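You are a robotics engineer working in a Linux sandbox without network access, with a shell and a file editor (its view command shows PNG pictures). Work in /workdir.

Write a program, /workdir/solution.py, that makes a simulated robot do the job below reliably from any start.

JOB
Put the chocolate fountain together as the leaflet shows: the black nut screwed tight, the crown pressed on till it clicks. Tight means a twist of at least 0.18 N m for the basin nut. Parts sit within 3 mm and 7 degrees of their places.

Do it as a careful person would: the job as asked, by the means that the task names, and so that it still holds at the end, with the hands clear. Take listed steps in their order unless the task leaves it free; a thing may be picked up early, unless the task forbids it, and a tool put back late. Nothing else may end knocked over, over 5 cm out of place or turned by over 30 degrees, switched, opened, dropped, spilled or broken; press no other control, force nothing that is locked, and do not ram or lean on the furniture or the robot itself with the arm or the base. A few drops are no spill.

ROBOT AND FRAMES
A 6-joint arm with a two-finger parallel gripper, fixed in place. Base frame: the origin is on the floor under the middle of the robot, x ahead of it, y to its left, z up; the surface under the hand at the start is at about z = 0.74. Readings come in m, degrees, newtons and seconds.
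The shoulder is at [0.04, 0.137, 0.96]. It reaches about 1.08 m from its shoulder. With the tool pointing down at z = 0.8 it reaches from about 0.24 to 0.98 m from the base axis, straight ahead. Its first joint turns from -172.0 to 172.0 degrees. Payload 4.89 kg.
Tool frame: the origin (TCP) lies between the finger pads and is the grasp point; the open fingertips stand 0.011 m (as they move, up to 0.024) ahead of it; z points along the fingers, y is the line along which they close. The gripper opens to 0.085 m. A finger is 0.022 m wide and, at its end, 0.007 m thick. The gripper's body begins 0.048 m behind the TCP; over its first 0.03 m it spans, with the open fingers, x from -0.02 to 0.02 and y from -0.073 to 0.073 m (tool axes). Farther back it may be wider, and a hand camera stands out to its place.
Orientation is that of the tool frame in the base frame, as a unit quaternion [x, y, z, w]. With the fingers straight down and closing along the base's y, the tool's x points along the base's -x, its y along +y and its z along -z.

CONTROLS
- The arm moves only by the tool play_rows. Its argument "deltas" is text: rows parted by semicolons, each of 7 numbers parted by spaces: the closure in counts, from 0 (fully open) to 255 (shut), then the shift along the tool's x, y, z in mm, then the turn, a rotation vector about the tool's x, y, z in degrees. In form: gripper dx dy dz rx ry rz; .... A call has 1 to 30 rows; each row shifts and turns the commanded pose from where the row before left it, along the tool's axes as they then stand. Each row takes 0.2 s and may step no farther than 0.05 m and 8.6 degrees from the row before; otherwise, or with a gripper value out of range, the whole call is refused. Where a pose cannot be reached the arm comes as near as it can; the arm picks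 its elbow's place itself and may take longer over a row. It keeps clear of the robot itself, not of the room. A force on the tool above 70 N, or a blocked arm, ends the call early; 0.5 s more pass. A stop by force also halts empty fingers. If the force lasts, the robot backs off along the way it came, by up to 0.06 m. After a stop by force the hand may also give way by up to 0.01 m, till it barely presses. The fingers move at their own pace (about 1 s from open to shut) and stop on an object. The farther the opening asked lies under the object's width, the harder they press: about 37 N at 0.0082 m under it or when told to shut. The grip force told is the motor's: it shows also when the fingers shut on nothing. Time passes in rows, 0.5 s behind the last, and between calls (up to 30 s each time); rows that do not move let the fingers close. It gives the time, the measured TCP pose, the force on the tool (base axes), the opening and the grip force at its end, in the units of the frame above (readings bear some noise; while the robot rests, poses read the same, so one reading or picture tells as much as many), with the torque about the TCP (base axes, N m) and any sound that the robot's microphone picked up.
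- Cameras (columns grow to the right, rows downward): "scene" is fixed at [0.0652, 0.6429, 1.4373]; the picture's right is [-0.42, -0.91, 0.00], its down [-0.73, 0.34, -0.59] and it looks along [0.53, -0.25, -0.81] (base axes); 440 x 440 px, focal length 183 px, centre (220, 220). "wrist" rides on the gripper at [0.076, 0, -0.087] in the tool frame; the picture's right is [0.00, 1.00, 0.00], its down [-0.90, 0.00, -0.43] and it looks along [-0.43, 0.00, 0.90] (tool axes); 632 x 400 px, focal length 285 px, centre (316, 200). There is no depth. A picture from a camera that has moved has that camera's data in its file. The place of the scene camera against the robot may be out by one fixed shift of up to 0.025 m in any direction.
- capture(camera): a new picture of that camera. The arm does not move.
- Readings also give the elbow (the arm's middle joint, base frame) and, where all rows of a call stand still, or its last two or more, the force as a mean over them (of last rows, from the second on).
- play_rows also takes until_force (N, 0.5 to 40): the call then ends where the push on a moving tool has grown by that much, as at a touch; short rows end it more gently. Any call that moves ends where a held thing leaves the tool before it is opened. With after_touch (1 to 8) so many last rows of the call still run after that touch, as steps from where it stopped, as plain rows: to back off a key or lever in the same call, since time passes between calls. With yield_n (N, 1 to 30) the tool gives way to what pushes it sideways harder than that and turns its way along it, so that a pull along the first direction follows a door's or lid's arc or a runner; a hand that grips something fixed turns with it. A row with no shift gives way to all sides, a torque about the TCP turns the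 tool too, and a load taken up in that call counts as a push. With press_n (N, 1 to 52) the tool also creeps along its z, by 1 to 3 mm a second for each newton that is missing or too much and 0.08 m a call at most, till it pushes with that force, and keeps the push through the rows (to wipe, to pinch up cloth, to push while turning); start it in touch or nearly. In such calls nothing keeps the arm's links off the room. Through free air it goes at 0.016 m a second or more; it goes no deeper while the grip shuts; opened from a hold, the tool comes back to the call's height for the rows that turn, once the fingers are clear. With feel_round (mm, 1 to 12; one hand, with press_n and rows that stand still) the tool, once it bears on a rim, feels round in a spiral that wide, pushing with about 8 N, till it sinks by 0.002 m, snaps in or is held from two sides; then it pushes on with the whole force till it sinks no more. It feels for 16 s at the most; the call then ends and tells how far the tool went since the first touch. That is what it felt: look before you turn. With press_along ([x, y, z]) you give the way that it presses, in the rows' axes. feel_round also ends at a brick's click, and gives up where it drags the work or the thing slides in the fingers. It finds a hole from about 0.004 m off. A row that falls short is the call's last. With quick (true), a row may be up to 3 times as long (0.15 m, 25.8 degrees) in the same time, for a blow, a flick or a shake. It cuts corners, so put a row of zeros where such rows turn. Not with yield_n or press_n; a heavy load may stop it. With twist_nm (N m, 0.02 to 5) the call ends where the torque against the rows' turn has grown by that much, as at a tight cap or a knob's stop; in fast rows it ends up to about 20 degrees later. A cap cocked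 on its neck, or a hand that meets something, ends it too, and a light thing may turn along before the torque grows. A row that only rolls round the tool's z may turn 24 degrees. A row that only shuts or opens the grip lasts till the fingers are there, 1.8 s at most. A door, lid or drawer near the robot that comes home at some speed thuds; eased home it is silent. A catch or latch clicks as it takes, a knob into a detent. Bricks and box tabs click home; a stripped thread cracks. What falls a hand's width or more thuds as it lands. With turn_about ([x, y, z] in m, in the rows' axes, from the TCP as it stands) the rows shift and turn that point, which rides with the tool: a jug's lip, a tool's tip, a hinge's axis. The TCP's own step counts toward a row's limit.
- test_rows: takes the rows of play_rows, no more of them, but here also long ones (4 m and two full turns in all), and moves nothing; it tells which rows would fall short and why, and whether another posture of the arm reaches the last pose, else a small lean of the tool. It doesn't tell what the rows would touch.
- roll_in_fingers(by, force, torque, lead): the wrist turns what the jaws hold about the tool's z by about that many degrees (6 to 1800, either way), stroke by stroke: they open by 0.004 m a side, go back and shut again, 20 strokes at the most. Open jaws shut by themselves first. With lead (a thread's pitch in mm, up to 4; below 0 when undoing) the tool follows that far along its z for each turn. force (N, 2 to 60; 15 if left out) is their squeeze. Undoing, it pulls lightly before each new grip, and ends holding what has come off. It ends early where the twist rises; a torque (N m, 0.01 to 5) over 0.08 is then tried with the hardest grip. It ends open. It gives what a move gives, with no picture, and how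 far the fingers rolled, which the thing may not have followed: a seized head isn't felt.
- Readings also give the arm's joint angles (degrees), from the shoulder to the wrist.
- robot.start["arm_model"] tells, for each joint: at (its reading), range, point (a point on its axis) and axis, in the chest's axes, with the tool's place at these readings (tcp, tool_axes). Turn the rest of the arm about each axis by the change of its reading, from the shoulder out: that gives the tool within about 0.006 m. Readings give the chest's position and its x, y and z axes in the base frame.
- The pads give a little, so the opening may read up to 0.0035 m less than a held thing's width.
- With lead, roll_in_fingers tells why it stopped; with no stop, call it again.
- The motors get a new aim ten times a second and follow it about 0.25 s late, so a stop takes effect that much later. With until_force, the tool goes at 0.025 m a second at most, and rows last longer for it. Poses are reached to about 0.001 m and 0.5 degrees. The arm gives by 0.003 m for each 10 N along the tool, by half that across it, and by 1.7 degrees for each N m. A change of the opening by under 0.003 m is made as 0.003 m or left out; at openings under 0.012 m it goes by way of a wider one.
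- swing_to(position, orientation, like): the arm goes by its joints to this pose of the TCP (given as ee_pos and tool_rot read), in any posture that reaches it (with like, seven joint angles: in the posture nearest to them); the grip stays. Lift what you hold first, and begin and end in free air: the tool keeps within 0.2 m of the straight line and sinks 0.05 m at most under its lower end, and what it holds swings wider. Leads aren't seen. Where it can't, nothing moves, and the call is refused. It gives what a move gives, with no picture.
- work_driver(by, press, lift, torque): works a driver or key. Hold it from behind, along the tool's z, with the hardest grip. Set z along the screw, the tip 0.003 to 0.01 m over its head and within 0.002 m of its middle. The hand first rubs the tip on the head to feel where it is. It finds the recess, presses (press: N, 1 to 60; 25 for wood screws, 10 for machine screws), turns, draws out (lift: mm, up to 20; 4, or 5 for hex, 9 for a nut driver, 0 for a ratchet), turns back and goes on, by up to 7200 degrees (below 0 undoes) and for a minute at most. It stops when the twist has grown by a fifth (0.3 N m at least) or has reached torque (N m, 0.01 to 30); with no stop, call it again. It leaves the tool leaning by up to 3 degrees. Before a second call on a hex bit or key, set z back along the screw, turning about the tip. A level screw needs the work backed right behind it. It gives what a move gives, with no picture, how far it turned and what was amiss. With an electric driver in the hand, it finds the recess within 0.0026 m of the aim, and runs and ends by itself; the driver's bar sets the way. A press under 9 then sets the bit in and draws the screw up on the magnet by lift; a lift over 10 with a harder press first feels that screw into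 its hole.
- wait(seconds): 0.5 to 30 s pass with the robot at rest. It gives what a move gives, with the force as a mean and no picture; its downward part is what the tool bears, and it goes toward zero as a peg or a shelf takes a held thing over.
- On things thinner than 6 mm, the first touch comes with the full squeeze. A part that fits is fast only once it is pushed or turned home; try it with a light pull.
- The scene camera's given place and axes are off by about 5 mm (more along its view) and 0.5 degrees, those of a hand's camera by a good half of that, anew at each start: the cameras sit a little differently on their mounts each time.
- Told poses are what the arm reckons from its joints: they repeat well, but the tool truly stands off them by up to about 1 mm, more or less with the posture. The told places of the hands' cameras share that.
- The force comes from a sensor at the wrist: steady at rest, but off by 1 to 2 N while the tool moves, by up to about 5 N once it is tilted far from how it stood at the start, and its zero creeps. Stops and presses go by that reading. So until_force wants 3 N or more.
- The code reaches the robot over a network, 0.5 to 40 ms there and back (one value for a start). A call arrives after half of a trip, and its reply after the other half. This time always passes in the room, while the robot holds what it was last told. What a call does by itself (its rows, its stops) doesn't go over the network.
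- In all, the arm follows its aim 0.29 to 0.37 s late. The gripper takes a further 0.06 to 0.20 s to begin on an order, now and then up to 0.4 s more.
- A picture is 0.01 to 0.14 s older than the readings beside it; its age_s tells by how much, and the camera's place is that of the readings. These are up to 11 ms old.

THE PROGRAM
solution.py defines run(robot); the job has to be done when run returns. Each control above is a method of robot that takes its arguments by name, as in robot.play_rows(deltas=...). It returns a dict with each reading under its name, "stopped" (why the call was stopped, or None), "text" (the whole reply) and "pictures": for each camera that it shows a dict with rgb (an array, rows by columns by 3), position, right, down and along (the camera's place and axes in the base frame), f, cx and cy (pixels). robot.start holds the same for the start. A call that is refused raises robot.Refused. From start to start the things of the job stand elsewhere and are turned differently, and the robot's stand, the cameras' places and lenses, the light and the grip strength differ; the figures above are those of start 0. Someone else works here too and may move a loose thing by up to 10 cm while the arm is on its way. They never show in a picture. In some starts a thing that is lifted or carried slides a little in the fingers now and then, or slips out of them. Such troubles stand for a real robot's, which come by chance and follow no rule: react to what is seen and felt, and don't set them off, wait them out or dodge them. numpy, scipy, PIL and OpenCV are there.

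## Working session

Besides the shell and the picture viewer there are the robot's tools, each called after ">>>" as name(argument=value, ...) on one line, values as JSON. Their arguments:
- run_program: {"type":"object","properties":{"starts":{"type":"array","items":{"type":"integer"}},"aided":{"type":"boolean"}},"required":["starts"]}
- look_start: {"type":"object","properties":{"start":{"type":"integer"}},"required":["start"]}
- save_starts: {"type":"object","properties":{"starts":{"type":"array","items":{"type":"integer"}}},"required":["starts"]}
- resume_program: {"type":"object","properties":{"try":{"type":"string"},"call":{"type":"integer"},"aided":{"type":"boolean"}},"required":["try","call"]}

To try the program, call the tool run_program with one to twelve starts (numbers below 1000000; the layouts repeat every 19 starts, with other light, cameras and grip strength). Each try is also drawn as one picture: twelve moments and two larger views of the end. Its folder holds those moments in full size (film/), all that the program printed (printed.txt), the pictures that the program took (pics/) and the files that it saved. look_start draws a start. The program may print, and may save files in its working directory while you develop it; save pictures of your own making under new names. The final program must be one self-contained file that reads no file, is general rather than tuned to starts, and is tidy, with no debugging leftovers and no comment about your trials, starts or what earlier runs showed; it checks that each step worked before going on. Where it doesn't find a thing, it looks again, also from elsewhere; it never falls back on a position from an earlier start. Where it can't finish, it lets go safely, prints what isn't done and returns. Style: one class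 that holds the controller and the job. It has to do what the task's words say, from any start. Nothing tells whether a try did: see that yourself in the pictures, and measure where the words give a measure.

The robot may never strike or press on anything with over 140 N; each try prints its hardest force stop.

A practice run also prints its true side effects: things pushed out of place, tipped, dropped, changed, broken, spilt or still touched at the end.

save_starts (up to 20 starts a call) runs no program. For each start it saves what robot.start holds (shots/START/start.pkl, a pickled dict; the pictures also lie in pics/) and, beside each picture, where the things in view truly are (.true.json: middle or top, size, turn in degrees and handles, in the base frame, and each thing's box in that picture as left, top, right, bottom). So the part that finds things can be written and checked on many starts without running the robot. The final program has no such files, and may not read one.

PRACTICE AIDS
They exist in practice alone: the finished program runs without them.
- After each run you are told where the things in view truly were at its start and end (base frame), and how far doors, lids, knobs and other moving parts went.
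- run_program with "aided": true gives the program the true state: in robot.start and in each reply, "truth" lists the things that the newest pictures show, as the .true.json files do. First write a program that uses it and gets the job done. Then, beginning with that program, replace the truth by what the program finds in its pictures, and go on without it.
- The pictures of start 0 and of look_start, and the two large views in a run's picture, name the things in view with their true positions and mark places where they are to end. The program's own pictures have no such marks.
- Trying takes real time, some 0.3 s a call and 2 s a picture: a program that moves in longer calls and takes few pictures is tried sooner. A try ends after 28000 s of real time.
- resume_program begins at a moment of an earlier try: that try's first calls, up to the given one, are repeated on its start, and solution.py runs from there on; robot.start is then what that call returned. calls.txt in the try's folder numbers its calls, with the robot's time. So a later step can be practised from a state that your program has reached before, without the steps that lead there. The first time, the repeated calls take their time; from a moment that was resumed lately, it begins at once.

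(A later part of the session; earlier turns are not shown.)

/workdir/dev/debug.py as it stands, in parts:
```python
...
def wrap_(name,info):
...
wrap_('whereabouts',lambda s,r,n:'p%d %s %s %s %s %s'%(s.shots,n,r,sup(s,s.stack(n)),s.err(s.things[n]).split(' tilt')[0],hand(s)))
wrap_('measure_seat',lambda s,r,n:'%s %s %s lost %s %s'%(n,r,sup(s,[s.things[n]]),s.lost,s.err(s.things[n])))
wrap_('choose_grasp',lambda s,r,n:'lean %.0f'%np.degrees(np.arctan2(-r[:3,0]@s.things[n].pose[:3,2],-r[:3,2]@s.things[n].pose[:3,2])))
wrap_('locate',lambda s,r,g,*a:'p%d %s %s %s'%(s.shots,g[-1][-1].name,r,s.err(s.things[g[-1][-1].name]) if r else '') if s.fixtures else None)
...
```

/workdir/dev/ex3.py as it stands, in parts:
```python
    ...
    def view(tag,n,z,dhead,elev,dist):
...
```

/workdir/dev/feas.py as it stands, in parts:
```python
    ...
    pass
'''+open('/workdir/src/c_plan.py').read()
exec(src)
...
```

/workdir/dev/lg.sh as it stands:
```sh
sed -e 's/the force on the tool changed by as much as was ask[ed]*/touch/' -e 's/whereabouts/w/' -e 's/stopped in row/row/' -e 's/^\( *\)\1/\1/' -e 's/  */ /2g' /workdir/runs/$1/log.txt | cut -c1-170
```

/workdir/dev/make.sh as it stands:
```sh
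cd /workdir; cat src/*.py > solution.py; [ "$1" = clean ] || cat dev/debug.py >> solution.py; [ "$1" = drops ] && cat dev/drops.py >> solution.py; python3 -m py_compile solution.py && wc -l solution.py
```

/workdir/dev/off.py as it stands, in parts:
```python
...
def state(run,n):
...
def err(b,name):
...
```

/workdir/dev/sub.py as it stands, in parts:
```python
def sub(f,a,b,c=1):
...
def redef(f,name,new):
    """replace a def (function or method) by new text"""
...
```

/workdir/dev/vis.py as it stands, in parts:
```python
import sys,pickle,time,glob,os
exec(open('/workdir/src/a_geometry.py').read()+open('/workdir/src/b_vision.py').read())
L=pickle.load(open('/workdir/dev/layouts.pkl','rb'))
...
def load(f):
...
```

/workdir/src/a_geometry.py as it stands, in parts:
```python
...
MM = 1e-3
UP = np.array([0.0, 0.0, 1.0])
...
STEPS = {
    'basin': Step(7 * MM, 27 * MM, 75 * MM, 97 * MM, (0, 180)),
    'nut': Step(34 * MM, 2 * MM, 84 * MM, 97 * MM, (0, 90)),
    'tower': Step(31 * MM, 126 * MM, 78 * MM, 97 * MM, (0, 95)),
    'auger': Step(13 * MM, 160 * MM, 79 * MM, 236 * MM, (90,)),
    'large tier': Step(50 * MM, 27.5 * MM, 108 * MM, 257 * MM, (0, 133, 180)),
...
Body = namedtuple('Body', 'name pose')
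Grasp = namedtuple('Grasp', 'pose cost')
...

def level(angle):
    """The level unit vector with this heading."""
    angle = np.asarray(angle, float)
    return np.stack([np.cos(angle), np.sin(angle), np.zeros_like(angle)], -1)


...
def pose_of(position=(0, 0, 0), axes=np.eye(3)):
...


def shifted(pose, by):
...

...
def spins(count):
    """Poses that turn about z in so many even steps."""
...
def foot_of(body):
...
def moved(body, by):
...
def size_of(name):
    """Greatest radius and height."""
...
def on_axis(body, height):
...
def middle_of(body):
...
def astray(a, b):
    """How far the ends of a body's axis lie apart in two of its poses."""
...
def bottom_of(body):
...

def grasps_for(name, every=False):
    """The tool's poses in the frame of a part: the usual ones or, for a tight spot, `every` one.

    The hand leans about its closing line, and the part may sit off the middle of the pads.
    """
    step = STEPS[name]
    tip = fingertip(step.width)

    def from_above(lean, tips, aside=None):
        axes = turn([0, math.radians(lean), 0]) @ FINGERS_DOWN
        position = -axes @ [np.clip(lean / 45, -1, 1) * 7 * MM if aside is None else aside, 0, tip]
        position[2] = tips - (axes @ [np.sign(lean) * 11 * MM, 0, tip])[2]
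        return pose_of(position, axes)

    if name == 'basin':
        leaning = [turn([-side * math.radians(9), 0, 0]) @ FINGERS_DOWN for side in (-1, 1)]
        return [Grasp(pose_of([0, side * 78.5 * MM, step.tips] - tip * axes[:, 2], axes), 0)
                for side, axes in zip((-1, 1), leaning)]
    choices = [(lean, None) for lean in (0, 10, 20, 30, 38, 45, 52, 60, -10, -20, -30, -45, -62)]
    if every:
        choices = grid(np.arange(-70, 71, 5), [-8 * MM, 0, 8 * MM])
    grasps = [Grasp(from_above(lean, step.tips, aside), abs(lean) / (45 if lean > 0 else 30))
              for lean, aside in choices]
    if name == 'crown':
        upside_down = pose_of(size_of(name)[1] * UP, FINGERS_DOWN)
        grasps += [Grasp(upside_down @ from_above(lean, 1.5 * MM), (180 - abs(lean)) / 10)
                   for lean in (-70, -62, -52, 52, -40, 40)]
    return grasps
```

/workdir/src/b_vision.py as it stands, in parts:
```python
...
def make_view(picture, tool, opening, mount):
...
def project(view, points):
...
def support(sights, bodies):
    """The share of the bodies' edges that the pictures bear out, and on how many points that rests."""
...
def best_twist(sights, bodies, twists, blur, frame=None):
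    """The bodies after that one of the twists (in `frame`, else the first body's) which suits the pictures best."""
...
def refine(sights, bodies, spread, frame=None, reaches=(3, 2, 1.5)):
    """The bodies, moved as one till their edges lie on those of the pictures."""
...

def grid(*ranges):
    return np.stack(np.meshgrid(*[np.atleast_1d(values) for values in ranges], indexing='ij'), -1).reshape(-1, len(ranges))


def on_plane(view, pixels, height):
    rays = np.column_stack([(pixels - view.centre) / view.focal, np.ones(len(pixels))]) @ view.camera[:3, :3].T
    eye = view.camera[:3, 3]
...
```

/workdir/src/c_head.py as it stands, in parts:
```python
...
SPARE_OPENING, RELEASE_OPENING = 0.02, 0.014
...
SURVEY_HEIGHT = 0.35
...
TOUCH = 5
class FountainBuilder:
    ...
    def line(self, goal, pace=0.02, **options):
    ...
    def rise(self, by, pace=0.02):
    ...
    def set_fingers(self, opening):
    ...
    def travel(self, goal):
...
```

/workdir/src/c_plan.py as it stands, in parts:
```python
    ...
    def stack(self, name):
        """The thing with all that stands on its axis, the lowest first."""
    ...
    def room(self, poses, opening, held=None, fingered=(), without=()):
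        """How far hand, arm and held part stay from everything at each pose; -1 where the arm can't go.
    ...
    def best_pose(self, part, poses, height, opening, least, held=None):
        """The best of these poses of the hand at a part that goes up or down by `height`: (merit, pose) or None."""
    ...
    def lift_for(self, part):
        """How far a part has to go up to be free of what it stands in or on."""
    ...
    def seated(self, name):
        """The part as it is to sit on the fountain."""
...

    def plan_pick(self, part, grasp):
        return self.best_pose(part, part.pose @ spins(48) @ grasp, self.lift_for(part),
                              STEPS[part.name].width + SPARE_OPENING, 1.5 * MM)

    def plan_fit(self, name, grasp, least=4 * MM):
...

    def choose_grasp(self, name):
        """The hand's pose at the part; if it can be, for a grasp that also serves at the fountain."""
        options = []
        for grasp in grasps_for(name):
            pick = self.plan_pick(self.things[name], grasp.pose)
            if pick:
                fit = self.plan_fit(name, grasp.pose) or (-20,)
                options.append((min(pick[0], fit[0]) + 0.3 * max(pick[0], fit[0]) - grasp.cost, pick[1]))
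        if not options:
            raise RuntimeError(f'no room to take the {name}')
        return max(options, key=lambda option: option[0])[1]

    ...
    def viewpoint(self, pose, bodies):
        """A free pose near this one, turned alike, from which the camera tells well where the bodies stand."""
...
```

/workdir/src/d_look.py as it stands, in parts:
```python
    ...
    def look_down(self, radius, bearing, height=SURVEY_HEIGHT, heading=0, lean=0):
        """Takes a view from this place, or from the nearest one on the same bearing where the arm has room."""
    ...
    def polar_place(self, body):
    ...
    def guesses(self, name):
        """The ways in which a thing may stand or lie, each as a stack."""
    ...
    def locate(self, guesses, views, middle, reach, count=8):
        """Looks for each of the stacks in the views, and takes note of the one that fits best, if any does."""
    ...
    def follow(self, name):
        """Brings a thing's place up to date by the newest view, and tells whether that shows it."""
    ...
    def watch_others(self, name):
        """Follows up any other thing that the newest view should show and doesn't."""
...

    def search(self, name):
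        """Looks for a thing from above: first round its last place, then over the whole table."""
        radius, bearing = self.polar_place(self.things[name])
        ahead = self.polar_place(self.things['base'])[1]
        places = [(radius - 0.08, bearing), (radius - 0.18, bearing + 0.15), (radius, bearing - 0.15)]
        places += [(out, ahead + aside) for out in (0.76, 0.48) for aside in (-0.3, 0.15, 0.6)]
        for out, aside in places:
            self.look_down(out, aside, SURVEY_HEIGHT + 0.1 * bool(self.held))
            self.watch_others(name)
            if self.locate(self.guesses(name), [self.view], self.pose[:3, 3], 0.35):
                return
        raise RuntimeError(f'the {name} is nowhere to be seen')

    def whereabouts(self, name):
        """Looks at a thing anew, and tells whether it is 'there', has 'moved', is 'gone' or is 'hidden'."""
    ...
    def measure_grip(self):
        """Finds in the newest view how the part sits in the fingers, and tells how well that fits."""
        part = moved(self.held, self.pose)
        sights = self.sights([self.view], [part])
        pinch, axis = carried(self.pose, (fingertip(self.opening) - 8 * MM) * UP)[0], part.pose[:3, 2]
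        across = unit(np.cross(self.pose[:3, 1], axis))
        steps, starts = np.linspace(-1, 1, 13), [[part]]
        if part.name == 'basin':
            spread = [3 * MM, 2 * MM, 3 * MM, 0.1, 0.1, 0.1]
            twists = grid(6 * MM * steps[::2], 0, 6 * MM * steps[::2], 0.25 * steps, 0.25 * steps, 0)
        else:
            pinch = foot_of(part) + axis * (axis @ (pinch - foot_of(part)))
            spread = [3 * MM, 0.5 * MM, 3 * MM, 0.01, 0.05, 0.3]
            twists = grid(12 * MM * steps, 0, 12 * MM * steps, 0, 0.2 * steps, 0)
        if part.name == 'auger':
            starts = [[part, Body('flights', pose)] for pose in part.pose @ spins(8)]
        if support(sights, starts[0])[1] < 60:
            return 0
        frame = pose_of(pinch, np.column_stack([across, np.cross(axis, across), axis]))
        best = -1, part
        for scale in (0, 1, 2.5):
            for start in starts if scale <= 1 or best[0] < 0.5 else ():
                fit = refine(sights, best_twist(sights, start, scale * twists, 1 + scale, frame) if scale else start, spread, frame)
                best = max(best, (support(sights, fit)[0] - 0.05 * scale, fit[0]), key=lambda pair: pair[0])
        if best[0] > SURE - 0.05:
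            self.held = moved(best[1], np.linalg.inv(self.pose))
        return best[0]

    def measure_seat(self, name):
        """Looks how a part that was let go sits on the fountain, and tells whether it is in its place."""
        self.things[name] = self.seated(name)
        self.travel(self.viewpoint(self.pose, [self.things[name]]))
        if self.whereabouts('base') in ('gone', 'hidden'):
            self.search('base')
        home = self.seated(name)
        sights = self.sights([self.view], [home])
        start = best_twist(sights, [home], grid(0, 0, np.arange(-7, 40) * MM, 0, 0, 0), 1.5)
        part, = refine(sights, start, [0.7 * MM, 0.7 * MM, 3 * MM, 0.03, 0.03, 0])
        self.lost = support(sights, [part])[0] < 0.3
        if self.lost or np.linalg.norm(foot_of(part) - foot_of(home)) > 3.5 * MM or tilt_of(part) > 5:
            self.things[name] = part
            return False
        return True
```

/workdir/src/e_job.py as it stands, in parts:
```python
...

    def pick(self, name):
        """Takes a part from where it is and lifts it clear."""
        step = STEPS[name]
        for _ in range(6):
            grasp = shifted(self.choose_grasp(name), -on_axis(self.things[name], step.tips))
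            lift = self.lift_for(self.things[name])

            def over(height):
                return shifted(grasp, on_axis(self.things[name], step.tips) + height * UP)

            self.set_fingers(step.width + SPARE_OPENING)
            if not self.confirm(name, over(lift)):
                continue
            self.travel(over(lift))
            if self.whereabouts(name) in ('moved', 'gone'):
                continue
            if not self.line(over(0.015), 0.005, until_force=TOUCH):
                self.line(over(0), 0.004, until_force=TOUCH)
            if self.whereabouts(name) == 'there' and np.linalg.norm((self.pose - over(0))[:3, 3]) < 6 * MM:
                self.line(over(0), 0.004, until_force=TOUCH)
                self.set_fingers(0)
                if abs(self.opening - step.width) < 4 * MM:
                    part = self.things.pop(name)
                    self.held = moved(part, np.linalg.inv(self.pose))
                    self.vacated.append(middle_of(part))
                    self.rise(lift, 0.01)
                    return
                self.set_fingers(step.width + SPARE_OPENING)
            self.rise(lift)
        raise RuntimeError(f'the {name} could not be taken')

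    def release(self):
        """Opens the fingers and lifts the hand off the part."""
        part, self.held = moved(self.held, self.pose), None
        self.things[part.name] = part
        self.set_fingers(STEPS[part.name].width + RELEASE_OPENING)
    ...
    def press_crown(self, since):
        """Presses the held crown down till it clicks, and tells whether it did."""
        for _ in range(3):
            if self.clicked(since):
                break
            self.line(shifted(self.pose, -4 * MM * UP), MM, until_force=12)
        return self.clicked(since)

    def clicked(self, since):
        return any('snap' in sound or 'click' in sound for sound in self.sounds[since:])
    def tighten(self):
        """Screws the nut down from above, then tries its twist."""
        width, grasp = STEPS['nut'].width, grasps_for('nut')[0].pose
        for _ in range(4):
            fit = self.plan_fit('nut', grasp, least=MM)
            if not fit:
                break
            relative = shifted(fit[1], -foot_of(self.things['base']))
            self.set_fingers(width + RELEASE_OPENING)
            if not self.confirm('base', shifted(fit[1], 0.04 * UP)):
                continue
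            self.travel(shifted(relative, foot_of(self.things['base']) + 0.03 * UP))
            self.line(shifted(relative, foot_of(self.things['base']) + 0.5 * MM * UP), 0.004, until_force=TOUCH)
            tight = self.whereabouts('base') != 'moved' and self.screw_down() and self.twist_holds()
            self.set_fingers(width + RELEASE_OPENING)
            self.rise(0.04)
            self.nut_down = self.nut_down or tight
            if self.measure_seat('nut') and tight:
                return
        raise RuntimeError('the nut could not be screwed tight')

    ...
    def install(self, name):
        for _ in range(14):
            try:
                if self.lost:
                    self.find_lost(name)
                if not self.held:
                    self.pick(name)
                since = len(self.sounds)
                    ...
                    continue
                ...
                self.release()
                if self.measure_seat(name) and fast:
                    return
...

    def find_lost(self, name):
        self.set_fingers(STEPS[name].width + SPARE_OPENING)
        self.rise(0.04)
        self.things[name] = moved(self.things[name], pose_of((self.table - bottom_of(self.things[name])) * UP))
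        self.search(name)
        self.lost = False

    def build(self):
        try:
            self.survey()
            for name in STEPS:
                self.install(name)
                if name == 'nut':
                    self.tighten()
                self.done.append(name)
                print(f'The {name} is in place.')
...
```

View /workdir/dev/m.png

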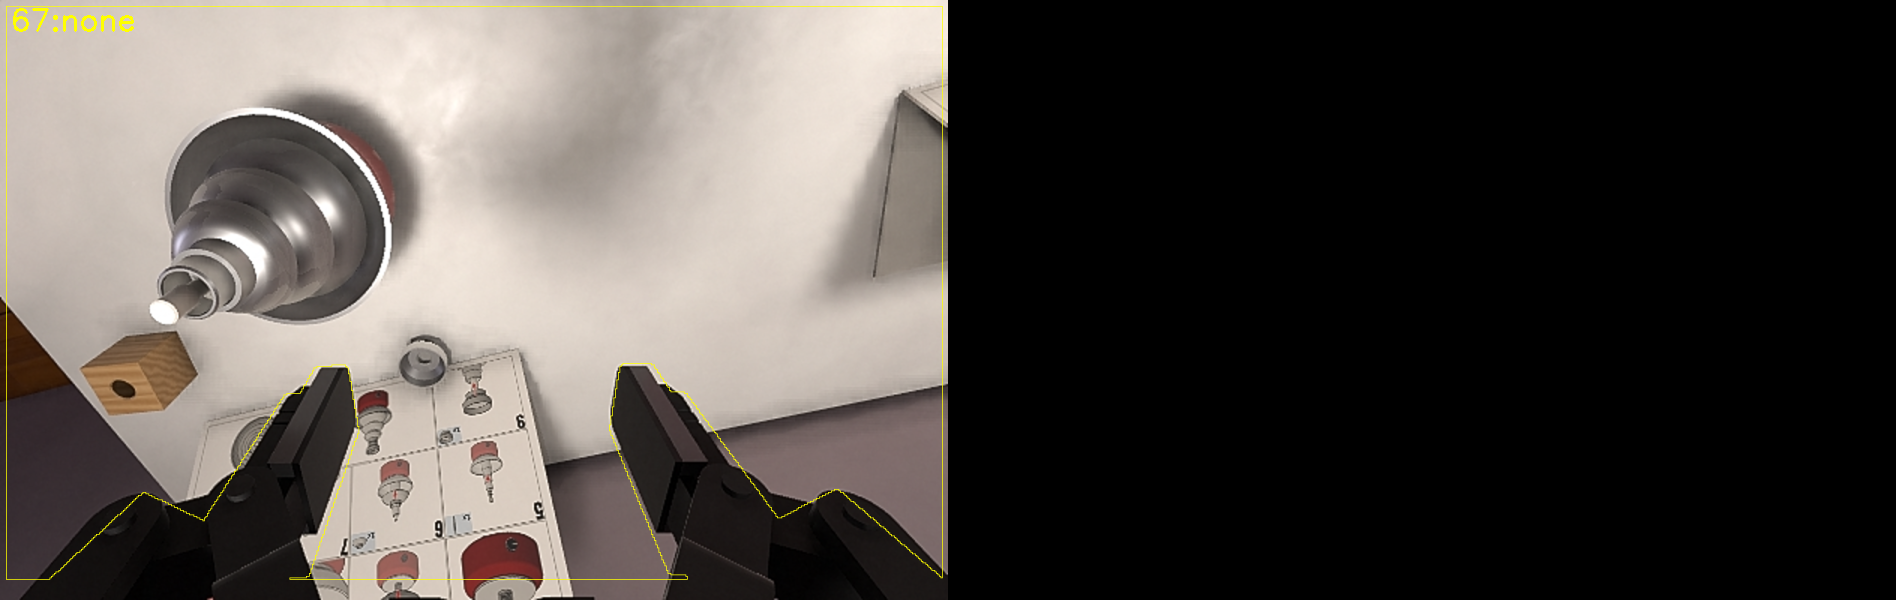

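```bash
cd /workdir && export OMP_NUM_THREADS=1 && cat > dev/e1.py <<'E'
exec(open('/workdir/dev/sub.py').read())
sub('src/a_geometry.py','''    choices = [(lean, None) for lean in (0, 10, 20, 30, 38, 45, 52, 60, -10, -20, -30, -45, -62)]
    if every:
        choices = grid(np.arange(-70, 71, 5), [-8 * MM, 0, 8 * MM])
    grasps = [Grasp(from_above(lean, step.tips, aside), abs(lean) / (45 if lean > 0 else 30))
              for lean, aside in choices]
''','''    choices = [(lean, step.tips) for lean in (0, 10, 20, 30, 38, 45, 52, 60, -10, -20, -30, -45, -62)]
    if every:
        choices = grid(np.arange(-70, 71, 7), size_of(name)[1] - 10 * MM, [-8 * MM, 0, 8 * MM])
    grasps = [Grasp(from_above(*choice), abs(choice[0]) / (45 if choice[0] > 0 else 30)) for choice in choices]
''')
sub('src/a_geometry.py',"the usual ones or, for a tight spot, `every` one.","the usual ones, or shallow ones for a `tight` spot.")
sub('src/a_geometry.py',"every=False","tight=False"); sub('src/a_geometry.py',"if every:","if tight:")
sub('src/b_vision.py','''def grid(*ranges):
    return np.stack(np.meshgrid(*[np.atleast_1d(values) for values in ranges], indexing='ij'), -1).reshape(-1, len(ranges))


''','')
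sub('src/a_geometry.py','''def level(angle):''','''def grid(*ranges):
    """All combinations of the values, one to a row."""
    return np.stack(np.meshgrid(*map(np.atleast_1d, ranges), indexing='ij'), -1).reshape(-1, len(ranges))


def level(angle):''')
redef('src/c_plan.py','plan_pick','')
redef('src/c_plan.py','choose_grasp','''
    def plan_pick(self, name):
        """The hand's pose at the part and its opening; if it can be, for a grasp that also serves at the fountain."""
        part = self.things[name]
        for tight, spare, least in ((False, SPARE_OPENING, 1.5 * MM), (True, SPARE_OPENING / 2, -2 * MM)):
            opening, options = STEPS[name].width + spare, []
            for grasp in grasps_for(name, tight):
                pick = self.best_pose(part, part.pose @ spins(48) @ grasp.pose, self.lift_for(part), opening, least)
                if pick:
                    fit = self.plan_fit(name, grasp.pose) or (-20,)
                    merit = pick[0] if tight else min(pick[0], fit[0]) + 0.3 * max(pick[0], fit[0]) - grasp.cost
                    options.append((merit, pick[1]))
            if options:
                return max(options, key=lambda option: option[0])[1], opening
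        raise RuntimeError(f'no room to take the {name}')
''')
redef('src/e_job.py','pick','''
    def pick(self, name):
        """Takes a part from where it is and lifts it clear."""
        step = STEPS[name]
        for _ in range(6):
            pose, opening = self.plan_pick(name)
            grasp, lift = shifted(pose, -on_axis(self.things[name], step.tips)), self.lift_for(self.things[name])

            def over(height):
                return shifted(grasp, on_axis(self.things[name], step.tips) + height * UP)

            self.set_fingers(opening)
            if not self.confirm(name, over(lift)):
                continue
            self.travel(over(lift))
            if self.whereabouts(name) in ('moved', 'gone'):
                continue
            if not self.line(over(0.015), 0.005, until_force=TOUCH):
                self.line(over(0), 0.004, until_force=TOUCH)
            if self.whereabouts(name) == 'there' and np.linalg.norm((self.pose - over(0))[:3, 3]) < 6 * MM:
                self.line(over(0), 0.004, until_force=TOUCH)
                self.set_fingers(0)
                if abs(self.opening - step.width) < 4 * MM:
                    part = self.things.pop(name)
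                    self.held = moved(part, np.linalg.inv(self.pose))
                    self.vacated.append(middle_of(part))
                    self.rise(lift, 0.01)
                    return
                self.lost = self.opening < 2 * MM
                self.set_fingers(opening)
            self.rise(lift)
            if self.lost:
                break
        raise RuntimeError(f'the {name} could not be taken')
''')
redef('src/d_look.py','search','''
    def search(self, name):
        """Looks for a thing from above, first round its last place, then all over; tells whether it was found."""
        radius, bearing = self.polar_place(self.things[name])
        ahead = self.polar_place(self.things['base'])[1]
        places = [(radius - 0.08, bearing), (radius - 0.18, bearing + 0.15), (radius, bearing - 0.15)]
        places += [(out, ahead + aside) for out in (0.76, 0.48) for aside in (-0.3, 0.15, 0.6)]
        for out, aside in places:
            self.look_down(out, aside, SURVEY_HEIGHT + 0.1 * bool(self.held))
            self.watch_others(name)
            if self.locate(self.guesses(name), [self.view], self.pose[:3, 3], 0.35):
                return True
        return False
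''')
redef('src/d_look.py','confirm','''
    def confirm(self, name, pose, bodies=None):
        """Goes near the pose to look at a thing, and tells whether it is where it was. If not, finds it again."""
        before = self.things[name]
        self.travel(self.viewpoint(pose, bodies or self.stack(name)))
        if self.whereabouts(name) in ('gone', 'hidden') and not self.search(name):
            raise RuntimeError(f'the {name} is nowhere to be seen')
        return astray(before, self.things[name]) < 6 * MM
''')
redef('src/d_look.py','measure_seat','''
    def measure_seat(self, name, pose):
        """Looks from near the pose how a part sits on the fountain, and tells whether it is in its place."""
        self.things[name] = self.seated(name)
        for _ in range(3):
            pose = shifted(pose, -foot_of(self.things['base']))
            in_view = self.confirm('base', shifted(pose, foot_of(self.things['base'])), [self.things[name]])
            pose = shifted(pose, foot_of(self.things['base']))
            if in_view:
                break
        home = self.seated(name)
        sights = self.sights([self.view], [home])
        start = best_twist(sights, [home], grid(0, 0, np.arange(-7, 40) * MM, 0, 0, 0), 1.5)
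        part, = refine(sights, start, [0.7 * MM, 0.7 * MM, 3 * MM, 0.03, 0.03, 0])
        share = support(sights, [part])[0]
        at_home = support(sights, refine(sights, [home], [0.7 * MM, 0.7 * MM, 0.7 * MM, 0.01, 0.01, 0]))[0]
        if at_home > max(share - 0.08, 0.3) or share > 0.35 and astray(part, home) < 3.5 * MM:
            return True
        self.things[name], self.lost = part, share < 0.35
        return False
''')
sub('src/d_look.py','''        for _ in range(3):
            pose = shifted(pose, -foot_of(self.things['base']))
            in_view = self.confirm('base', shifted(pose, foot_of(self.things['base'])), [self.things[name]])
            pose = shifted(pose, foot_of(self.things['base']))
            if in_view:
                break
''','''        relative = shifted(pose, -foot_of(self.things['base']))
        for _ in range(3):
            if self.confirm('base', shifted(relative, foot_of(self.things['base'])), [self.things[name]]):
                break
''')
sub('src/d_look.py','''            spread = [3 * MM, 0.5 * MM, 3 * MM, 0.01, 0.05, 0.3]
            twists = grid(12 * MM * steps, 0, 12 * MM * steps, 0, 0.2 * steps, 0)
        if part.name == 'auger':
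''','''            spread = [3 * MM, 0.5 * MM, 3 * MM, 0.01, 0.05, 0.3]
            twists = grid(12 * MM * steps, 0, 12 * MM * steps, 0, 0.2 * steps, 0)
        if part.name == 'auger':
            spread = [MM, 0.5 * MM, 3 * MM, 0.01, 0.02, 0.3]
            twists = grid(2 * MM * steps[::6], 0, 6 * MM * steps, 0, 0.04 * steps[::2], 0)
''')
redef('src/e_job.py','find_lost','''
    def find_lost(self, name):
        """Looks for a part that has gone astray: on the table, else on the fountain."""
        self.set_fingers(STEPS[name].width + SPARE_OPENING)
        self.rise(0.04)
        self.things[name] = moved(self.things[name], pose_of((self.table - bottom_of(self.things[name])) * UP))
        if not self.search(name):
            fit = next(filter(None, (self.plan_fit(name, grasp.pose) for grasp in grasps_for(name))), None)
            self.lost = not fit
            if fit:
                self.measure_seat(name, shifted(fit[1], self.lift_for(self.seated(name)) * UP))
            if self.lost:
                raise RuntimeError(f'the {name} is nowhere to be seen')
        self.lost = False
''')
sub('src/e_job.py',"self.measure_seat('nut') and tight","self.measure_seat('nut', self.pose) and tight")
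sub('src/e_job.py',"self.measure_seat(name) and fast","self.measure_seat(name, self.pose) and fast")
sub('dev/debug.py',"wrap_('measure_seat',lambda s,r,n:","wrap_('measure_seat',lambda s,r,n,p:")
sub('dev/debug.py',"wrap_('choose_grasp',lambda s,r,n:'lean %.0f'%np.degrees(np.arctan2(-r[:3,0]@s.things[n].pose[:3,2],-r[:3,2]@s.things[n].pose[:3,2])))","wrap_('plan_pick',lambda s,r,n:'lean %.0f spare %.0f'%(np.degrees(np.arctan2(-r[0][:3,0]@s.things[n].pose[:3,2],-r[0][:3,2]@s.things[n].pose[:3,2])),1e3*(r[1]-STEPS[n].width)))")
E
python3 dev/e1.py; cat > dev/t12.py <<'E'
exec(open('/workdir/dev/off.py').read())
b=state('019_start16',67)
print(b.locate(b.guesses('crown'),[b.view],b.pose[:3,3],.35), err(b,'crown'))
t=time.time(); p,o=b.plan_pick('crown'); print(p,o,b.room(p[None],o,None,['crown'],['crown']),time.time()-t)
# seat checks on all earlier runs
import re
for run in sorted(glob.glob('/workdir/runs/01[6-9]*')):
    L=open(run+'/log.txt').read().split('\n'); out=[]
    for i,l in enumerate(L):
        if 'measure_seat' in l and 'EXC' not in l:
            name=re.search(r'measure_seat (.*) (True|False) \d',l)[1]; n=int(re.search(r'whereabouts p(\d+)',L[i-1])[1])
            d=pickle.load(open(f'{run}/p{n:03d}.pkl','rb')); b.things={k:Body(k,p) for k,p in d['things'].items()}; b.held=None; b.table=d['table']; b.done=d.get('done',[]); b.nut_down=d.get('nut_down',name!='nut' or 'tighten' in ''.join(L[:i]))
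            b.view=make_view(d['pic'],d['pose'],d['opening'],d['mount']); b.follow('base')
            home=b.seated(name); sights=b.sights([b.view],[home])
            start = best_twist(sights, [home], grid(0, 0, np.arange(-7, 40) * MM, 0, 0, 0), 1.5)
            part, = refine(sights, start, [0.7 * MM, 0.7 * MM, 3 * MM, 0.03, 0.03, 0])
            share = support(sights, [part])[0]
            h,c = support(sights, refine(sights, [home], [0.7 * MM, 0.7 * MM, 0.7 * MM, 0.01, 0.01, 0]))
            if name=='auger' or h<.45 or h<share-.08: out.append('%s %.2f/%d %.2f %.1f |'%(name[:3],h,c,share,astray(part,home)*1e3))
    print(run[-7:],*out)
E
python3 dev/t12.py
```

```text
True err [-0.7 -1.9 -0.6] tilt 0/0
[[-0.863  0.383 -0.331  0.373]
 [ 0.357  0.924  0.137  0.859]
 [ 0.358  0.    -0.934  0.784]
 [ 0.     0.     0.     1.   ]] 0.066 [0.005] 2.4053795337677
_start0 aug 0.44/25 0.44 0.8 |Traceback (most recent call last):
  File "/workdir/dev/t12.py", line 11, in <module>
    name=re.search(r'measure_seat (.*) (True|False) \d',l)[1]; n=int(re.search(r'whereabouts p(\d+)',L[i-1])[1])
                                                                     ~~~~~~~~~~~~~~~~~~~~~~~~~~~~~~~~~~~~~~~^^^
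TypeError: 'NoneType' object is not subscriptable
```

```bash
cd /workdir && export OMP_NUM_THREADS=1 && sed -i "s/n=int(re.search(r'whereabouts p(\\\\d+)',L\[i-1\])\[1\])/n=int(re.findall(r'whereabouts p(\\\\d+)',' '.join(L[:i]))[-1])/" dev/t12.py && sed -i '2,4d' dev/t12.py && sed -i "1a b=state('019_start16',67)" dev/t12.py && python3 dev/t12.py
```

```text
_start0 aug 0.44/25 0.44 0.8 |
_start4 aug 0.36/14 0.36 2.0 |
_start1 aug 0.46/44 0.45 0.5 |
_start2 aug 0.39/21 0.39 1.6 |
_start3 aug 0.76/33 0.76 1.0 |
_start5 aug 0.43/21 0.44 3.2 |
_start6 aug 0.59/37 0.59 0.3 |
_start7 aug 0.66/33 0.66 0.8 |
start10
start11 aug 0.65/32 0.65 0.8 |
start12 aug 0.65/37 0.65 1.3 |
start13 aug 0.48/22 0.48 1.1 |
start14 aug 0.71/36 0.71 0.4 |
start15 aug 0.47/22 0.46 0.9 |
start16 aug 0.67/36 0.67 1.2 |
start17
start18
_start8 aug 0.74/32 0.74 0.5 |
_start9 aug 0.62/33 0.62 0.6 |
start10 aug 0.50/32 0.52 3.9 | aug 0.08/19 0.31 7.6 |
start16 aug 0.67/36 0.67 1.7 |
start17 aug 0.58/32 0.58 0.9 |
start18 aug 0.63/24 0.69 1.8 |
```

```bash
cd /workdir && export OMP_NUM_THREADS=1 && sed -i 's/for _ in range(14):/for _ in range(10):/' src/e_job.py && bash dev/make.sh drops
```

```text
1543 solution.py
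```

>>> run_program(starts=[0,4,12], aided=true)

```text
start 0: the program ran to its end; ended at 944 s after 184 calls; force stops 0; side effects: none; picture: runs/020_start0/film.png
truly, at the start (base frame, m): fountain base middle [0.492, 0.537, 0.788], turned -12.0 degrees; fountain basin middle [0.223, 0.529, 0.761], turned -45.0 degrees; fountain tower middle [0.386, 0.692, 0.819], turned 11.0 degrees; white auger middle [0.809, 0.721, 0.835], turned -95.0 degrees; large fountain tier middle [0.766, 0.495, 0.761], turned 36.0 degrees; medium fountain tier middle [0.689, 0.673, 0.758], turned -81.0 degrees; small fountain tier middle [0.542, 0.691, 0.756], turned 176.0 degrees; basin nut middle [0.813, 0.632, 0.746], turned -145.0 degrees; fountain crown middle [0.182, 0.787, 0.756], turned -41.0 degrees
truly, at the end (base frame, m): fountain base middle [0.49, 0.532, 0.788], turned -20.0 degrees; fountain basin middle [0.491, 0.535, 0.836], turned -72.0 degrees; fountain tower middle [0.386, 0.692, 0.819], turned 11.0 degrees; white auger middle [0.809, 0.721, 0.835], turned -95.0 degrees; large fountain tier middle [0.766, 0.495, 0.761], turned 36.0 degrees; medium fountain tier middle [0.689, 0.673, 0.758], turned -81.0 degrees; small fountain tier middle [0.542, 0.691, 0.756], turned 176.0 degrees; basin nut middle [0.491, 0.536, 0.824], turned 73.0 degrees; fountain crown middle [0.182, 0.787, 0.756], turned -41.0 degrees
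truly, parts that move: pink box lid flap turns from 90 (shut) to 0 (open) degrees: 0 at the start, 0 to 0 on the way, 0 at the end; pink box left lid wing turns from 90 (shut) to 0 (open) degrees: 0 at the start, 0 to 0 on the way, 0 at the end; pink box lid turns from 90 (shut) to 0 (open) degrees: 0 at the start, 0 to 0 on the way, 0 at the end; pink box right lid wing turns from 90 (shut) to 0 (open) degrees: 0 at the start, 0 to 0 on the way, 0 at the end; pink box left back ear turns from 90 (shut) to 0 (open) degrees: 0 at the start, 0 to 0 on the way, 0 at the end; pink box back wall turns from 90 (shut) to 0 (open) degrees: -0 at the start, -0 to -0 on the way, -0 at the end
Trouble: the basin slipped out of the fingers.
The basin is in place.
Trouble: the nut slipped out of the fingers.
Giving up: the nut could not be screwed tight. Not done: nut, tower, auger, large tier, medium tier, small tier, crown.

start 4: the program ran to its end; ended at 998 s after 337 calls; force stops 0; side effects: none; picture: runs/020_start4/film.png
truly, at the start (base frame, m): fountain base middle [0.542, 0.44, 0.788], turned 137.0 degrees; fountain basin middle [0.294, 0.413, 0.761], turned -41.0 degrees; fountain tower middle [0.318, 0.678, 0.819], turned 151.0 degrees; white auger middle [0.786, 0.736, 0.835], turned -86.0 degrees; large fountain tier middle [0.815, 0.591, 0.761], turned -103.0 degrees; medium fountain tier middle [0.626, 0.631, 0.758], turned -89.0 degrees; small fountain tier middle [0.458, 0.66, 0.756], turned 23.0 degrees; basin nut middle [0.685, 0.507, 0.746], turned -163.0 degrees; fountain crown middle [0.192, 0.725, 0.756], turned -173.0 degrees
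truly, at the end (base frame, m): fountain base middle [0.543, 0.44, 0.788], turned 133.0 degrees; fountain basin middle [0.541, 0.438, 0.836], turned -63.0 degrees; fountain tower middle [0.541, 0.439, 0.897], turned 133.0 degrees; white auger middle [0.663, 0.682, 0.751], turned 74.0 degrees; large fountain tier middle [0.815, 0.591, 0.761], turned -103.0 degrees; medium fountain tier middle [0.626, 0.63, 0.758], turned -89.0 degrees; small fountain tier middle [0.458, 0.66, 0.756], turned 23.0 degrees; fountain crown middle [0.192, 0.725, 0.756], turned -173.0 degrees
truly, parts that move: pink box lid flap turns from 90 (shut) to 0 (open) degrees: 0 at the start, 0 to 0 on the way, 0 at the end; pink box left lid wing turns from 90 (shut) to 0 (open) degrees: 0 at the start, 0 to 0 on the way, 0 at the end; pink box lid turns from 90 (shut) to 0 (open) degrees: 0 at the start, 0 to 0 on the way, 0 at the end; pink box right lid wing turns from 90 (shut) to 0 (open) degrees: 0 at the start, 0 to 0 on the way, 0 at the end; pink box left back ear turns from 90 (shut) to 0 (open) degrees: 0 at the start, 0 to 0 on the way, 0 at the end; pink box back wall turns from 90 (shut) to 0 (open) degrees: -0 at the start, -0 to -0 on the way, -0 at the end; pink box right back ear turns from 90 (shut) to 0 (open) degrees: 0 at the start, 0 to 0 on the way, 0 at the end
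The basin is in place.
Trouble: no free way for the arm.
The nut is in place.
Trouble: forced tower.
The tower is in place.
Trouble: forced auger.
Trouble: the auger is nowhere to be seen.
Trouble: the auger is nowhere to be seen.
Trouble: the auger is nowhere to be seen.
Trouble: the auger is nowhere to be seen.
Trouble: the auger is nowhere to be seen.
Trouble: the auger is nowhere to be seen.
Trouble: the auger is nowhere to be seen.
Trouble: the auger is nowhere to be seen.
Trouble: the auger is nowhere to be seen.
Giving up: the auger would not go on. Not done: auger, large tier, medium tier, small tier, crown.

start 12: the program ran to its end; ended at 1387 s after 629 calls; force stops 0; side effects: none; picture: runs/020_start12/film.png
truly, at the start (base frame, m): fountain base middle [0.431, 0.565, 0.788], turned 85.0 degrees; fountain basin middle [0.221, 0.535, 0.761], turned 177.0 degrees; fountain tower middle [0.258, 0.81, 0.819], turned 34.0 degrees; white auger middle [0.734, 0.731, 0.835], turned -90.0 degrees; large fountain tier middle [0.809, 0.578, 0.761], turned 1.0 degrees; medium fountain tier middle [0.627, 0.69, 0.758], turned -96.0 degrees; small fountain tier middle [0.487, 0.706, 0.756], turned 77.0 degrees; basin nut middle [0.534, 0.428, 0.746], turned 154.0 degrees; fountain crown middle [0.352, 0.722, 0.756], turned -160.0 degrees; pink box lid flap middle [0.06, 0.44, 0.741], turned to 0.0 degrees (shut 90.0, open 0.0); pink box left lid wing middle [-0.039, 0.537, 0.741], turned to 0.0 degrees (shut 90.0, open 0.0); pink box lid middle [-0.042, 0.44, 0.741], turned to 0.0 degrees (shut 90.0, open 0.0); pink box right lid wing middle [-0.039, 0.343, 0.741], turned to 0.0 degrees (shut 90.0, open 0.0)
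truly, at the end (base frame, m): fountain base middle [0.431, 0.565, 0.788], turned 81.0 degrees; fountain basin middle [0.428, 0.565, 0.836], turned 162.0 degrees; fountain tower middle [0.427, 0.565, 0.897], turned 91.0 degrees; white auger middle [0.687, 0.75, 0.751], turned 177.0 degrees; large fountain tier middle [0.809, 0.578, 0.761], turned 1.0 degrees; medium fountain tier middle [0.626, 0.688, 0.758], turned -98.0 degrees; small fountain tier middle [0.487, 0.706, 0.756], turned 77.0 degrees; fountain crown middle [0.354, 0.722, 0.756], turned -159.0 degrees
truly, parts that move: pink box lid flap turns from 90 (shut) to 0 (open) degrees: 0 at the start, 0 to 0 on the way, 0 at the end; pink box left lid wing turns from 90 (shut) to 0 (open) degrees: 0 at the start, 0 to 0 on the way, 0 at the end; pink box lid turns from 90 (shut) to 0 (open) degrees: 0 at the start, 0 to 0 on the way, 0 at the end; pink box right lid wing turns from 90 (shut) to 0 (open) degrees: 0 at the start, 0 to 0 on the way, 0 at the end; pink box back wall turns from 90 (shut) to 0 (open) degrees: -0 at the start, -0 to -0 on the way, -0 at the end; pink box left back ear turns from 90 (shut) to 0 (open) degrees: 0 at the start, 0 to 0 on the way, 0 at the end; pink box right back ear turns from 90 (shut) to 0 (open) degrees: 0 at the start, 0 to 0 on the way, 0 at the end
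The basin is in place.
Trouble: forced nut.
The nut is in place.
Trouble: forced tower.
Trouble: the tower is nowhere to be seen.
Trouble: the tower is nowhere to be seen.
Trouble: the tower is nowhere to be seen.
Trouble: no free way for the arm.
The tower is in place.
Trouble: forced auger.
Trouble: the auger is nowhere to be seen.
Trouble: the auger is nowhere to be seen.
Trouble: the auger is nowhere to be seen.
Trouble: the auger is nowhere to be seen.
Trouble: the auger is nowhere to be seen.
Trouble: the auger is nowhere to be seen.
Trouble: the auger is nowhere to be seen.
Trouble: the auger is nowhere to be seen.
Trouble: the auger is nowhere to be seen.
Giving up: the auger would not go on. Not done: auger, large tier, medium tier, small tier, crown.
```

```bash
cd /workdir && export OMP_NUM_THREADS=1 && bash dev/lg.sh 020_start0 | sed -n '/install nut/,$p' | cut -c1-150| head -60
```

```text
install nut c60 t127
 pick nut c60 t127
  plan_pick lean 20 spare 20 
  w p23 nut there 0.73/153 err[-0.1 0.1 -0.8] 
  w p24 nut there 0.74/153 err[-0.1 0.2 -0.8] 
   locate p25 large tier False 
  w p25 nut there 0.76/175 err[-0.3 -0.5 0.1] 
  ! c72 row 17: the held thing left the tool; the commanded pose is F [1.3, 0.4, 1.6] Tz 0.14 gap 0.0
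 find_lost nut c72 t149
  search nut c74 t153
   locate p26 nut True err[1.8 2.2 0.3] tilt 0/180 
   -> True
 pick nut c76 t156
  plan_pick lean 20 spare 20 
  w p27 nut there 0.59/153 err[ 1.3 0.3 -0.7] 
  w p28 nut there 0.67/153 err[ 1.6 0.3 -0.7] 
  w p29 nut there 0.56/150 err[ 1.7 -0.4 -0.7] 
 put_on nut c87 t173
  w p30 base there 0.76/614 err[ 0.6 -0.6 0.3] | g0.75 d1.5 a3.3 rel[ 1.7 0.6 28. ] err[ 1.7 0.7 -0.9] tilt 3/180 
  w p31 base there 0.75/580 err[ 0.4 -0.5 0.5] | g0.73 d1.3 a0.9 rel[ 1.1 0.6 26.9] err[ 2. 2.1 -1.7] tilt 1/177 
  lower nut c91 t180
    ! c93 row 4: touch F [-0.3, -0.3, 0.5] Tz 0.01 gap 0.0331
   w p32 base there 0.73/541 err[ 0.5 -0.4 0.5] | g0.64 d0.9 a3.4 rel[ 0.3 0.5 10.7] err[ 3.1 1.7 -3. ] tilt 3/179 
    ! c96 row 5: touch F [-0.3, -0.1, 0.2] Tz -0.01 gap 0.0331
   w p33 base there 0.74/536 err[ 0.7 -0.5 0.3] | g0.70 d0.4 a4.4 rel[1.1 0.7 9.9] err[ 2.9 1.6 -2.9] tilt 6/177 
    ! c99 row 5: touch F [1.6, 1.3, -0.1] Tz -0.02 gap 0.0331
   w p34 base there 0.66/544 err[ 0.5 -0.5 0.3] | g0.68 d0.5 a0.4 rel[1.8 1.2 8.6] err[ 2.7 1.5 -3.3] tilt 4/178 
    ! c102 row 3: touch F [-0.2, -0.4, 0.5] Tz -0.01 gap 0.0331
   w p35 base there 0.67/535 err[ 0.4 -0.2 0.2] | g0.66 d0.1 a0.3 rel[ 0.8 -0.1 10.5] err[ 2.6 1.4 -3.6] tilt 2/178 
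   -> False
  w p36 base there 0.82/515 err[ 0.5 -0.5 0.5] | g0.72 d4.0 a2.8 rel[-1.4 -0.7 32.2] err[ 2.5 1.6 -2.5] tilt 3/177 
  w p37 base there 0.82/507 err[ 0.5 -0.4 0.4] | g0.79 d0.1 a0.4 rel[-0.1 -0.1 28.4] err[ 2. 1.4 -3.3] tilt 0/175 
  lower nut c109 t200
    ! c111 row 5: touch F [3.3, 1.6, -0.7] Tz -0.03 gap 0.0328
   w p38 base there 0.70/480 err[ 0.5 -0.5 0.5] | g0.69 d0.3 a0.7 rel[1.2 1. 9.5] err[ 2.3 1.4 -3.2] tilt 0/175 
    ! c114 row 3: touch F [0.5, 0.4, 0.6] Tz 0.0 gap 0.0328
   w p39 base there 0.74/476 err[ 0.5 -0.5 0.4] | g0.70 d0.3 a0.2 rel[ 0.1 0.1 11.6] err[ 2.3 1.5 -3.1] tilt 1/175 
   w p40 base there 0.81/495 err[ 0.5 -0.6 0.2] | g0.70 d3.1 a1.4 rel[-0.9 -0.2 -2.4] err[ 0.4 0.2 -1.4] tilt 2/175 
   -> True
  -> True
  w p41 base there 0.79/582 err[ 0.2 -0.3 0.3] 
 measure_seat nut True 0.57/138 lost False err[0.9 0.6 6.1] tilt 0/180 
tighten c122 t216
 w p42 base there 0.78/668 err[ 0.6 -0.4 0.3] 
 w p43 base there 0.70/638 err[ 0.5 -0.4 0.5] 
 screw_down c128 t224
   ! c131 the grip shut on nothing F [-0.4, -0.1, 0.2] Tz 0.02 gap 0.0227
  -> True
 twist_holds c131 t391
  -> False
  w p44 base there 0.76/640 err[-0.5 0.3 0.4] 
 measure_seat nut False 0.68/111 lost False err[-0.4 -0. 1.5] tilt 0/180 
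 w p45 base there 0.80/658 err[-0.3 0.3 0.4] 
 w p46 base there 0.79/622 err[-0.4 0.4 0.5] 
 screw_down c143 t407
   ! c147 the twist at the wrist rose to the torque asked for F [-0.1, -0.2, 0.0] Tz 0.01 gap 0.0497
  -> True
 twist_holds c147 t606
  -> False
  w p47 base there 0.74/645 err[-1.3 0.4 0.3] 
```

```bash
cd /workdir && export OMP_NUM_THREADS=1 && cat > dev/crop.py <<'E'
exec(open('/workdir/dev/off.py').read())
# crop.py RUN:N:name[:half] ... -> crops round the true place
ims=[]
for a in sys.argv[1:]:
    run,n,name,*half=a.split(':'); b=state(run,n); c=project(b.view,np.array(b.T[name]['centre'])); h=int(half[0]) if half else 50
    im=cv2.warpAffine(b.view.rgb,np.array([[200/h,0,200-c[0]*200/h],[0,200/h,200-c[1]*200/h]]),(400,400),flags=cv2.INTER_CUBIC)
    cv2.putText(im,n,(5,20),0,.7,(255,255,0),2); ims.append(im)
while len(ims)%4 and len(ims)>4: ims.append(0*ims[0])
cv2.imwrite('/workdir/dev/m.png',np.vstack([np.hstack(ims[i:i+4]) for i in range(0,len(ims),4)])[...,::-1])
E
python3 dev/crop.py 020_start0:24:nut:45 020_start0:25:nut:60 020_start0:28:nut:45 020_start0:29:nut:60;  bash dev/lg.sh 020_start4 | sed -n '/install nut/,$p' | cut -c1-150| grep -v "there" | head -50
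```

```text
install nut c44 t106
 pick nut c44 t106
  plan_pick lean 0 spare 20 
 put_on nut c55 t124
  lower nut c59 t138
    ! c61 row 4: touch F [-0.3, -0.1, 0.2] Tz 0.0 gap 0.0336
    ! c64 row 7: touch F [-0.2, 0.4, -0.1] Tz 0.05 gap 0.0336
   -> True
  -> True
 measure_seat nut True 0.66/123 lost False err[ 0.3 -0.3 -0.9] tilt 0/0 
tighten c69 t150
 screw_down c75 t158
   ! c77 the twist at the wrist rose to the torque asked for F [-0.5, 0.2, 0.3] Tz 0.02 gap 0.0504
  -> True
 twist_holds c77 t253
   ! c80 row 3: the torque grew by the amount asked; the commanded p F [0.0, 0.6, 0.1] Tz -0.21 gap 0.0329
  -> True
 measure_seat nut True 0.82/120 lost False err[-0.8 0. -0.9] tilt 0/0 
install tower c84 t262
 pick tower c84 t262
  plan_pick lean 0 spare 20 
FORCED DROP tower tilt 22 c98
 find_lost tower c98 t285
  search tower c100 t288
   locate p33 tower True err[-0.4 -0.8 -1.1] tilt 0/0 
   -> True
 pick tower c102 t290
  plan_pick lean 0 spare 20 
 put_on tower c113 t308
  lower tower c117 t316
    ! c119 row 10: touch F [-0.6, 0.6, 1.3] Tz 0.03 gap 0.0301
   -> True
  -> True
 measure_seat tower True 0.67/315 lost False err[-0.5 -0.7 -1.9] tilt 0/0 
install auger c124 t327
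 pick auger c124 t327
  plan_pick lean 38 spare 20 
  ! c137 None thud, thud F [-0.9, -0.4, -0.4] Tz -0.02 gap 0.0329
FORCED DROP auger tilt 5 c138
 find_lost auger c138 t354
  search auger c140 t356
   locate p44 auger False (4.1s)
   locate p45 auger False 
   locate p46 auger False (4.3s)
   locate p47 auger False (3.6s)
   locate p48 auger False 
   locate p49 auger False 
   locate p50 auger False 
   locate p51 auger False (3.8s)
   locate p52 auger False (3.8s)
```

View /workdir/dev/m.png

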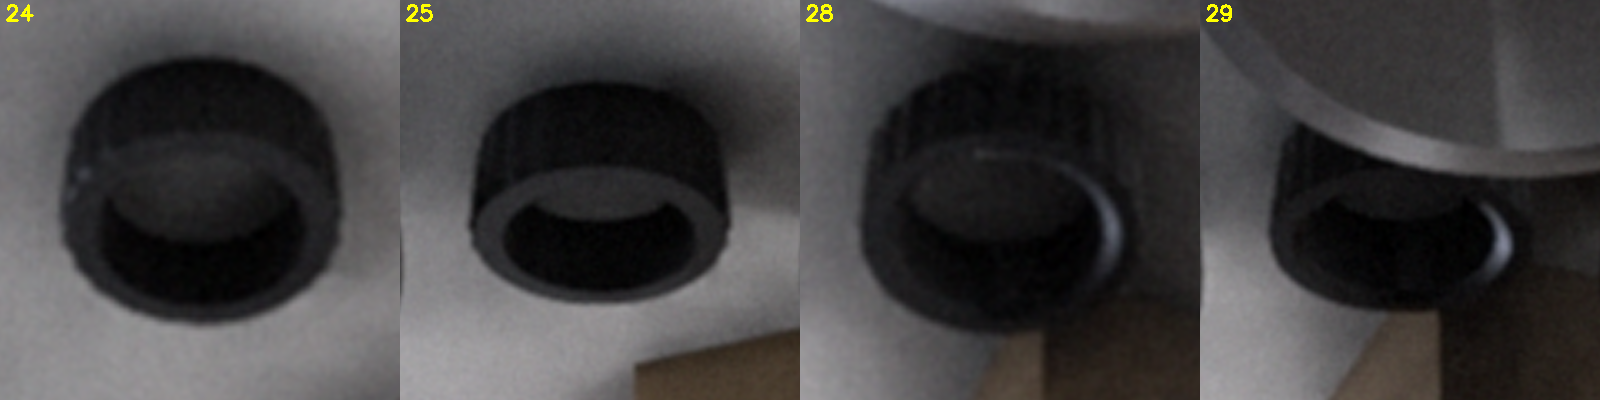

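```bash
cd /workdir && export OMP_NUM_THREADS=1 && for r in runs/01[0-9]* runs/020*; do echo -n "$(basename $r): "; grep -h "slipped" $r/printed.txt 2>/dev/null | sed 's/Trouble: the //; s/ slipped.*//' | tr '\n' ','; echo; done | grep -v ": $"; python3 dev/crop.py 020_start4:44:auger:90 020_start4:45:auger:90 020_start4:46:auger:90 020_start4:48:auger:90; bash dev/lg.sh 020_start12 | sed -n '/install tower/,$p' | cut -c1-150| grep -v "there" | awk '/locate.*False/{n++; next} {if(n) print "   ("n" x locate False)"; n=0; print}' | head -60
```

```text
013_start0: FAILED the nut,
015_start0: nut,
016_start0: small tier,
017_start3: basin,medium tier,
017_start7: basin,
018_start16: crown,crown,
018_start9: basin,large tier,small tier,small tier,small tier,small tier,
019_start16: crown,
020_start0: basin,nut,
install tower c105 t276
 pick tower c105 t276
  plan_pick lean 0 spare 20 
FORCED DROP tower tilt 35 c119
 find_lost tower c119 t299
  search tower c121 t301
   (9 x locate False)
   -> False
   (1 x locate False)
  measure_seat tower False 0.03/294 lost True err[ 182.3 -119.9 126.9] tilt 0/95 (3.4s)
  EXC find_lost RuntimeError('the tower is nowhere to be seen')
 find_lost tower c141 t355
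  search tower c143 t359
   (9 x locate False)
   -> False
   (1 x locate False)
  measure_seat tower False 0.05/293 lost True err[ 182.3 -119.8 125.8] tilt 0/95 (3.1s)
  EXC find_lost RuntimeError('the tower is nowhere to be seen')
 find_lost tower c163 t411
  search tower c165 t415
   (9 x locate False)
   -> False
   (1 x locate False)
  measure_seat tower False 0.01/291 lost True err[ 182.2 -119.6 125.8] tilt 0/95 
  EXC find_lost RuntimeError('the tower is nowhere to be seen')
 find_lost tower c185 t464
  search tower c187 t468
   (2 x locate False)
   locate p70 tower True err[ 0.6 -2.1 0.4] tilt 95/95 
   -> True
 pick tower c193 t479
  plan_pick lean -62 spare 20 
   ! c200 row 5: touch F [-1.7, 2.3, 0.6] Tz -0.18 gap 0.0512
 put_on tower c204 t499
  lower tower c209 t516
    ! c211 row 4: touch F [-0.6, -1.0, -1.5] Tz -0.05 gap 0.0301
    ! c214 row 4: touch F [-0.9, -0.6, -1.5] Tz -0.02 gap 0.0301
    ! c217 row 4: touch F [-1.0, -0.1, -2.3] Tz -0.02 gap 0.0301
    ! c220 row 4: touch F [-1.1, -0.8, -2.3] Tz -0.01 gap 0.0301
   -> False
  lower tower c227 t536
    ! c229 row 3: touch F [-0.1, -1.5, -1.2] Tz -0.02 gap 0.0301
    ! c232 row 4: touch F [-0.4, -1.7, -1.4] Tz -0.02 gap 0.0301
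    ! c235 row 4: touch F [-0.5, -1.4, -0.7] Tz 0.0 gap 0.0301
    ! c238 row 4: touch F [-0.4, -1.5, -1.5] Tz -0.02 gap 0.0301
   -> False
  lower tower c245 t554
    ! c247 row 6: touch F [-0.3, -1.6, -1.0] Tz 0.0 gap 0.0301
    ! c250 row 4: touch F [0.1, -1.6, -2.0] Tz -0.01 gap 0.0301
    ! c253 row 4: touch F [-0.3, -1.4, -1.3] Tz -0.01 gap 0.0301
    ! c256 row 4: touch F [-0.1, -1.8, -0.8] Tz -0.03 gap 0.0301
   -> False
  lower tower c263 t574
    ! c265 row 5: touch F [-0.5, -1.3, -0.5] Tz -0.01 gap 0.0301
    ! c268 row 4: touch F [-0.1, -1.1, -0.6] Tz -0.03 gap 0.0301
    ! c271 row 4: touch F [-0.1, -1.3, -0.8] Tz -0.01 gap 0.0301
    ! c274 row 4: touch F [0.2, -1.7, -1.1] Tz -0.03 gap 0.0301
   -> False
  EXC put_on RuntimeError('no free way for the arm')
 put_on tower c279 t591
```

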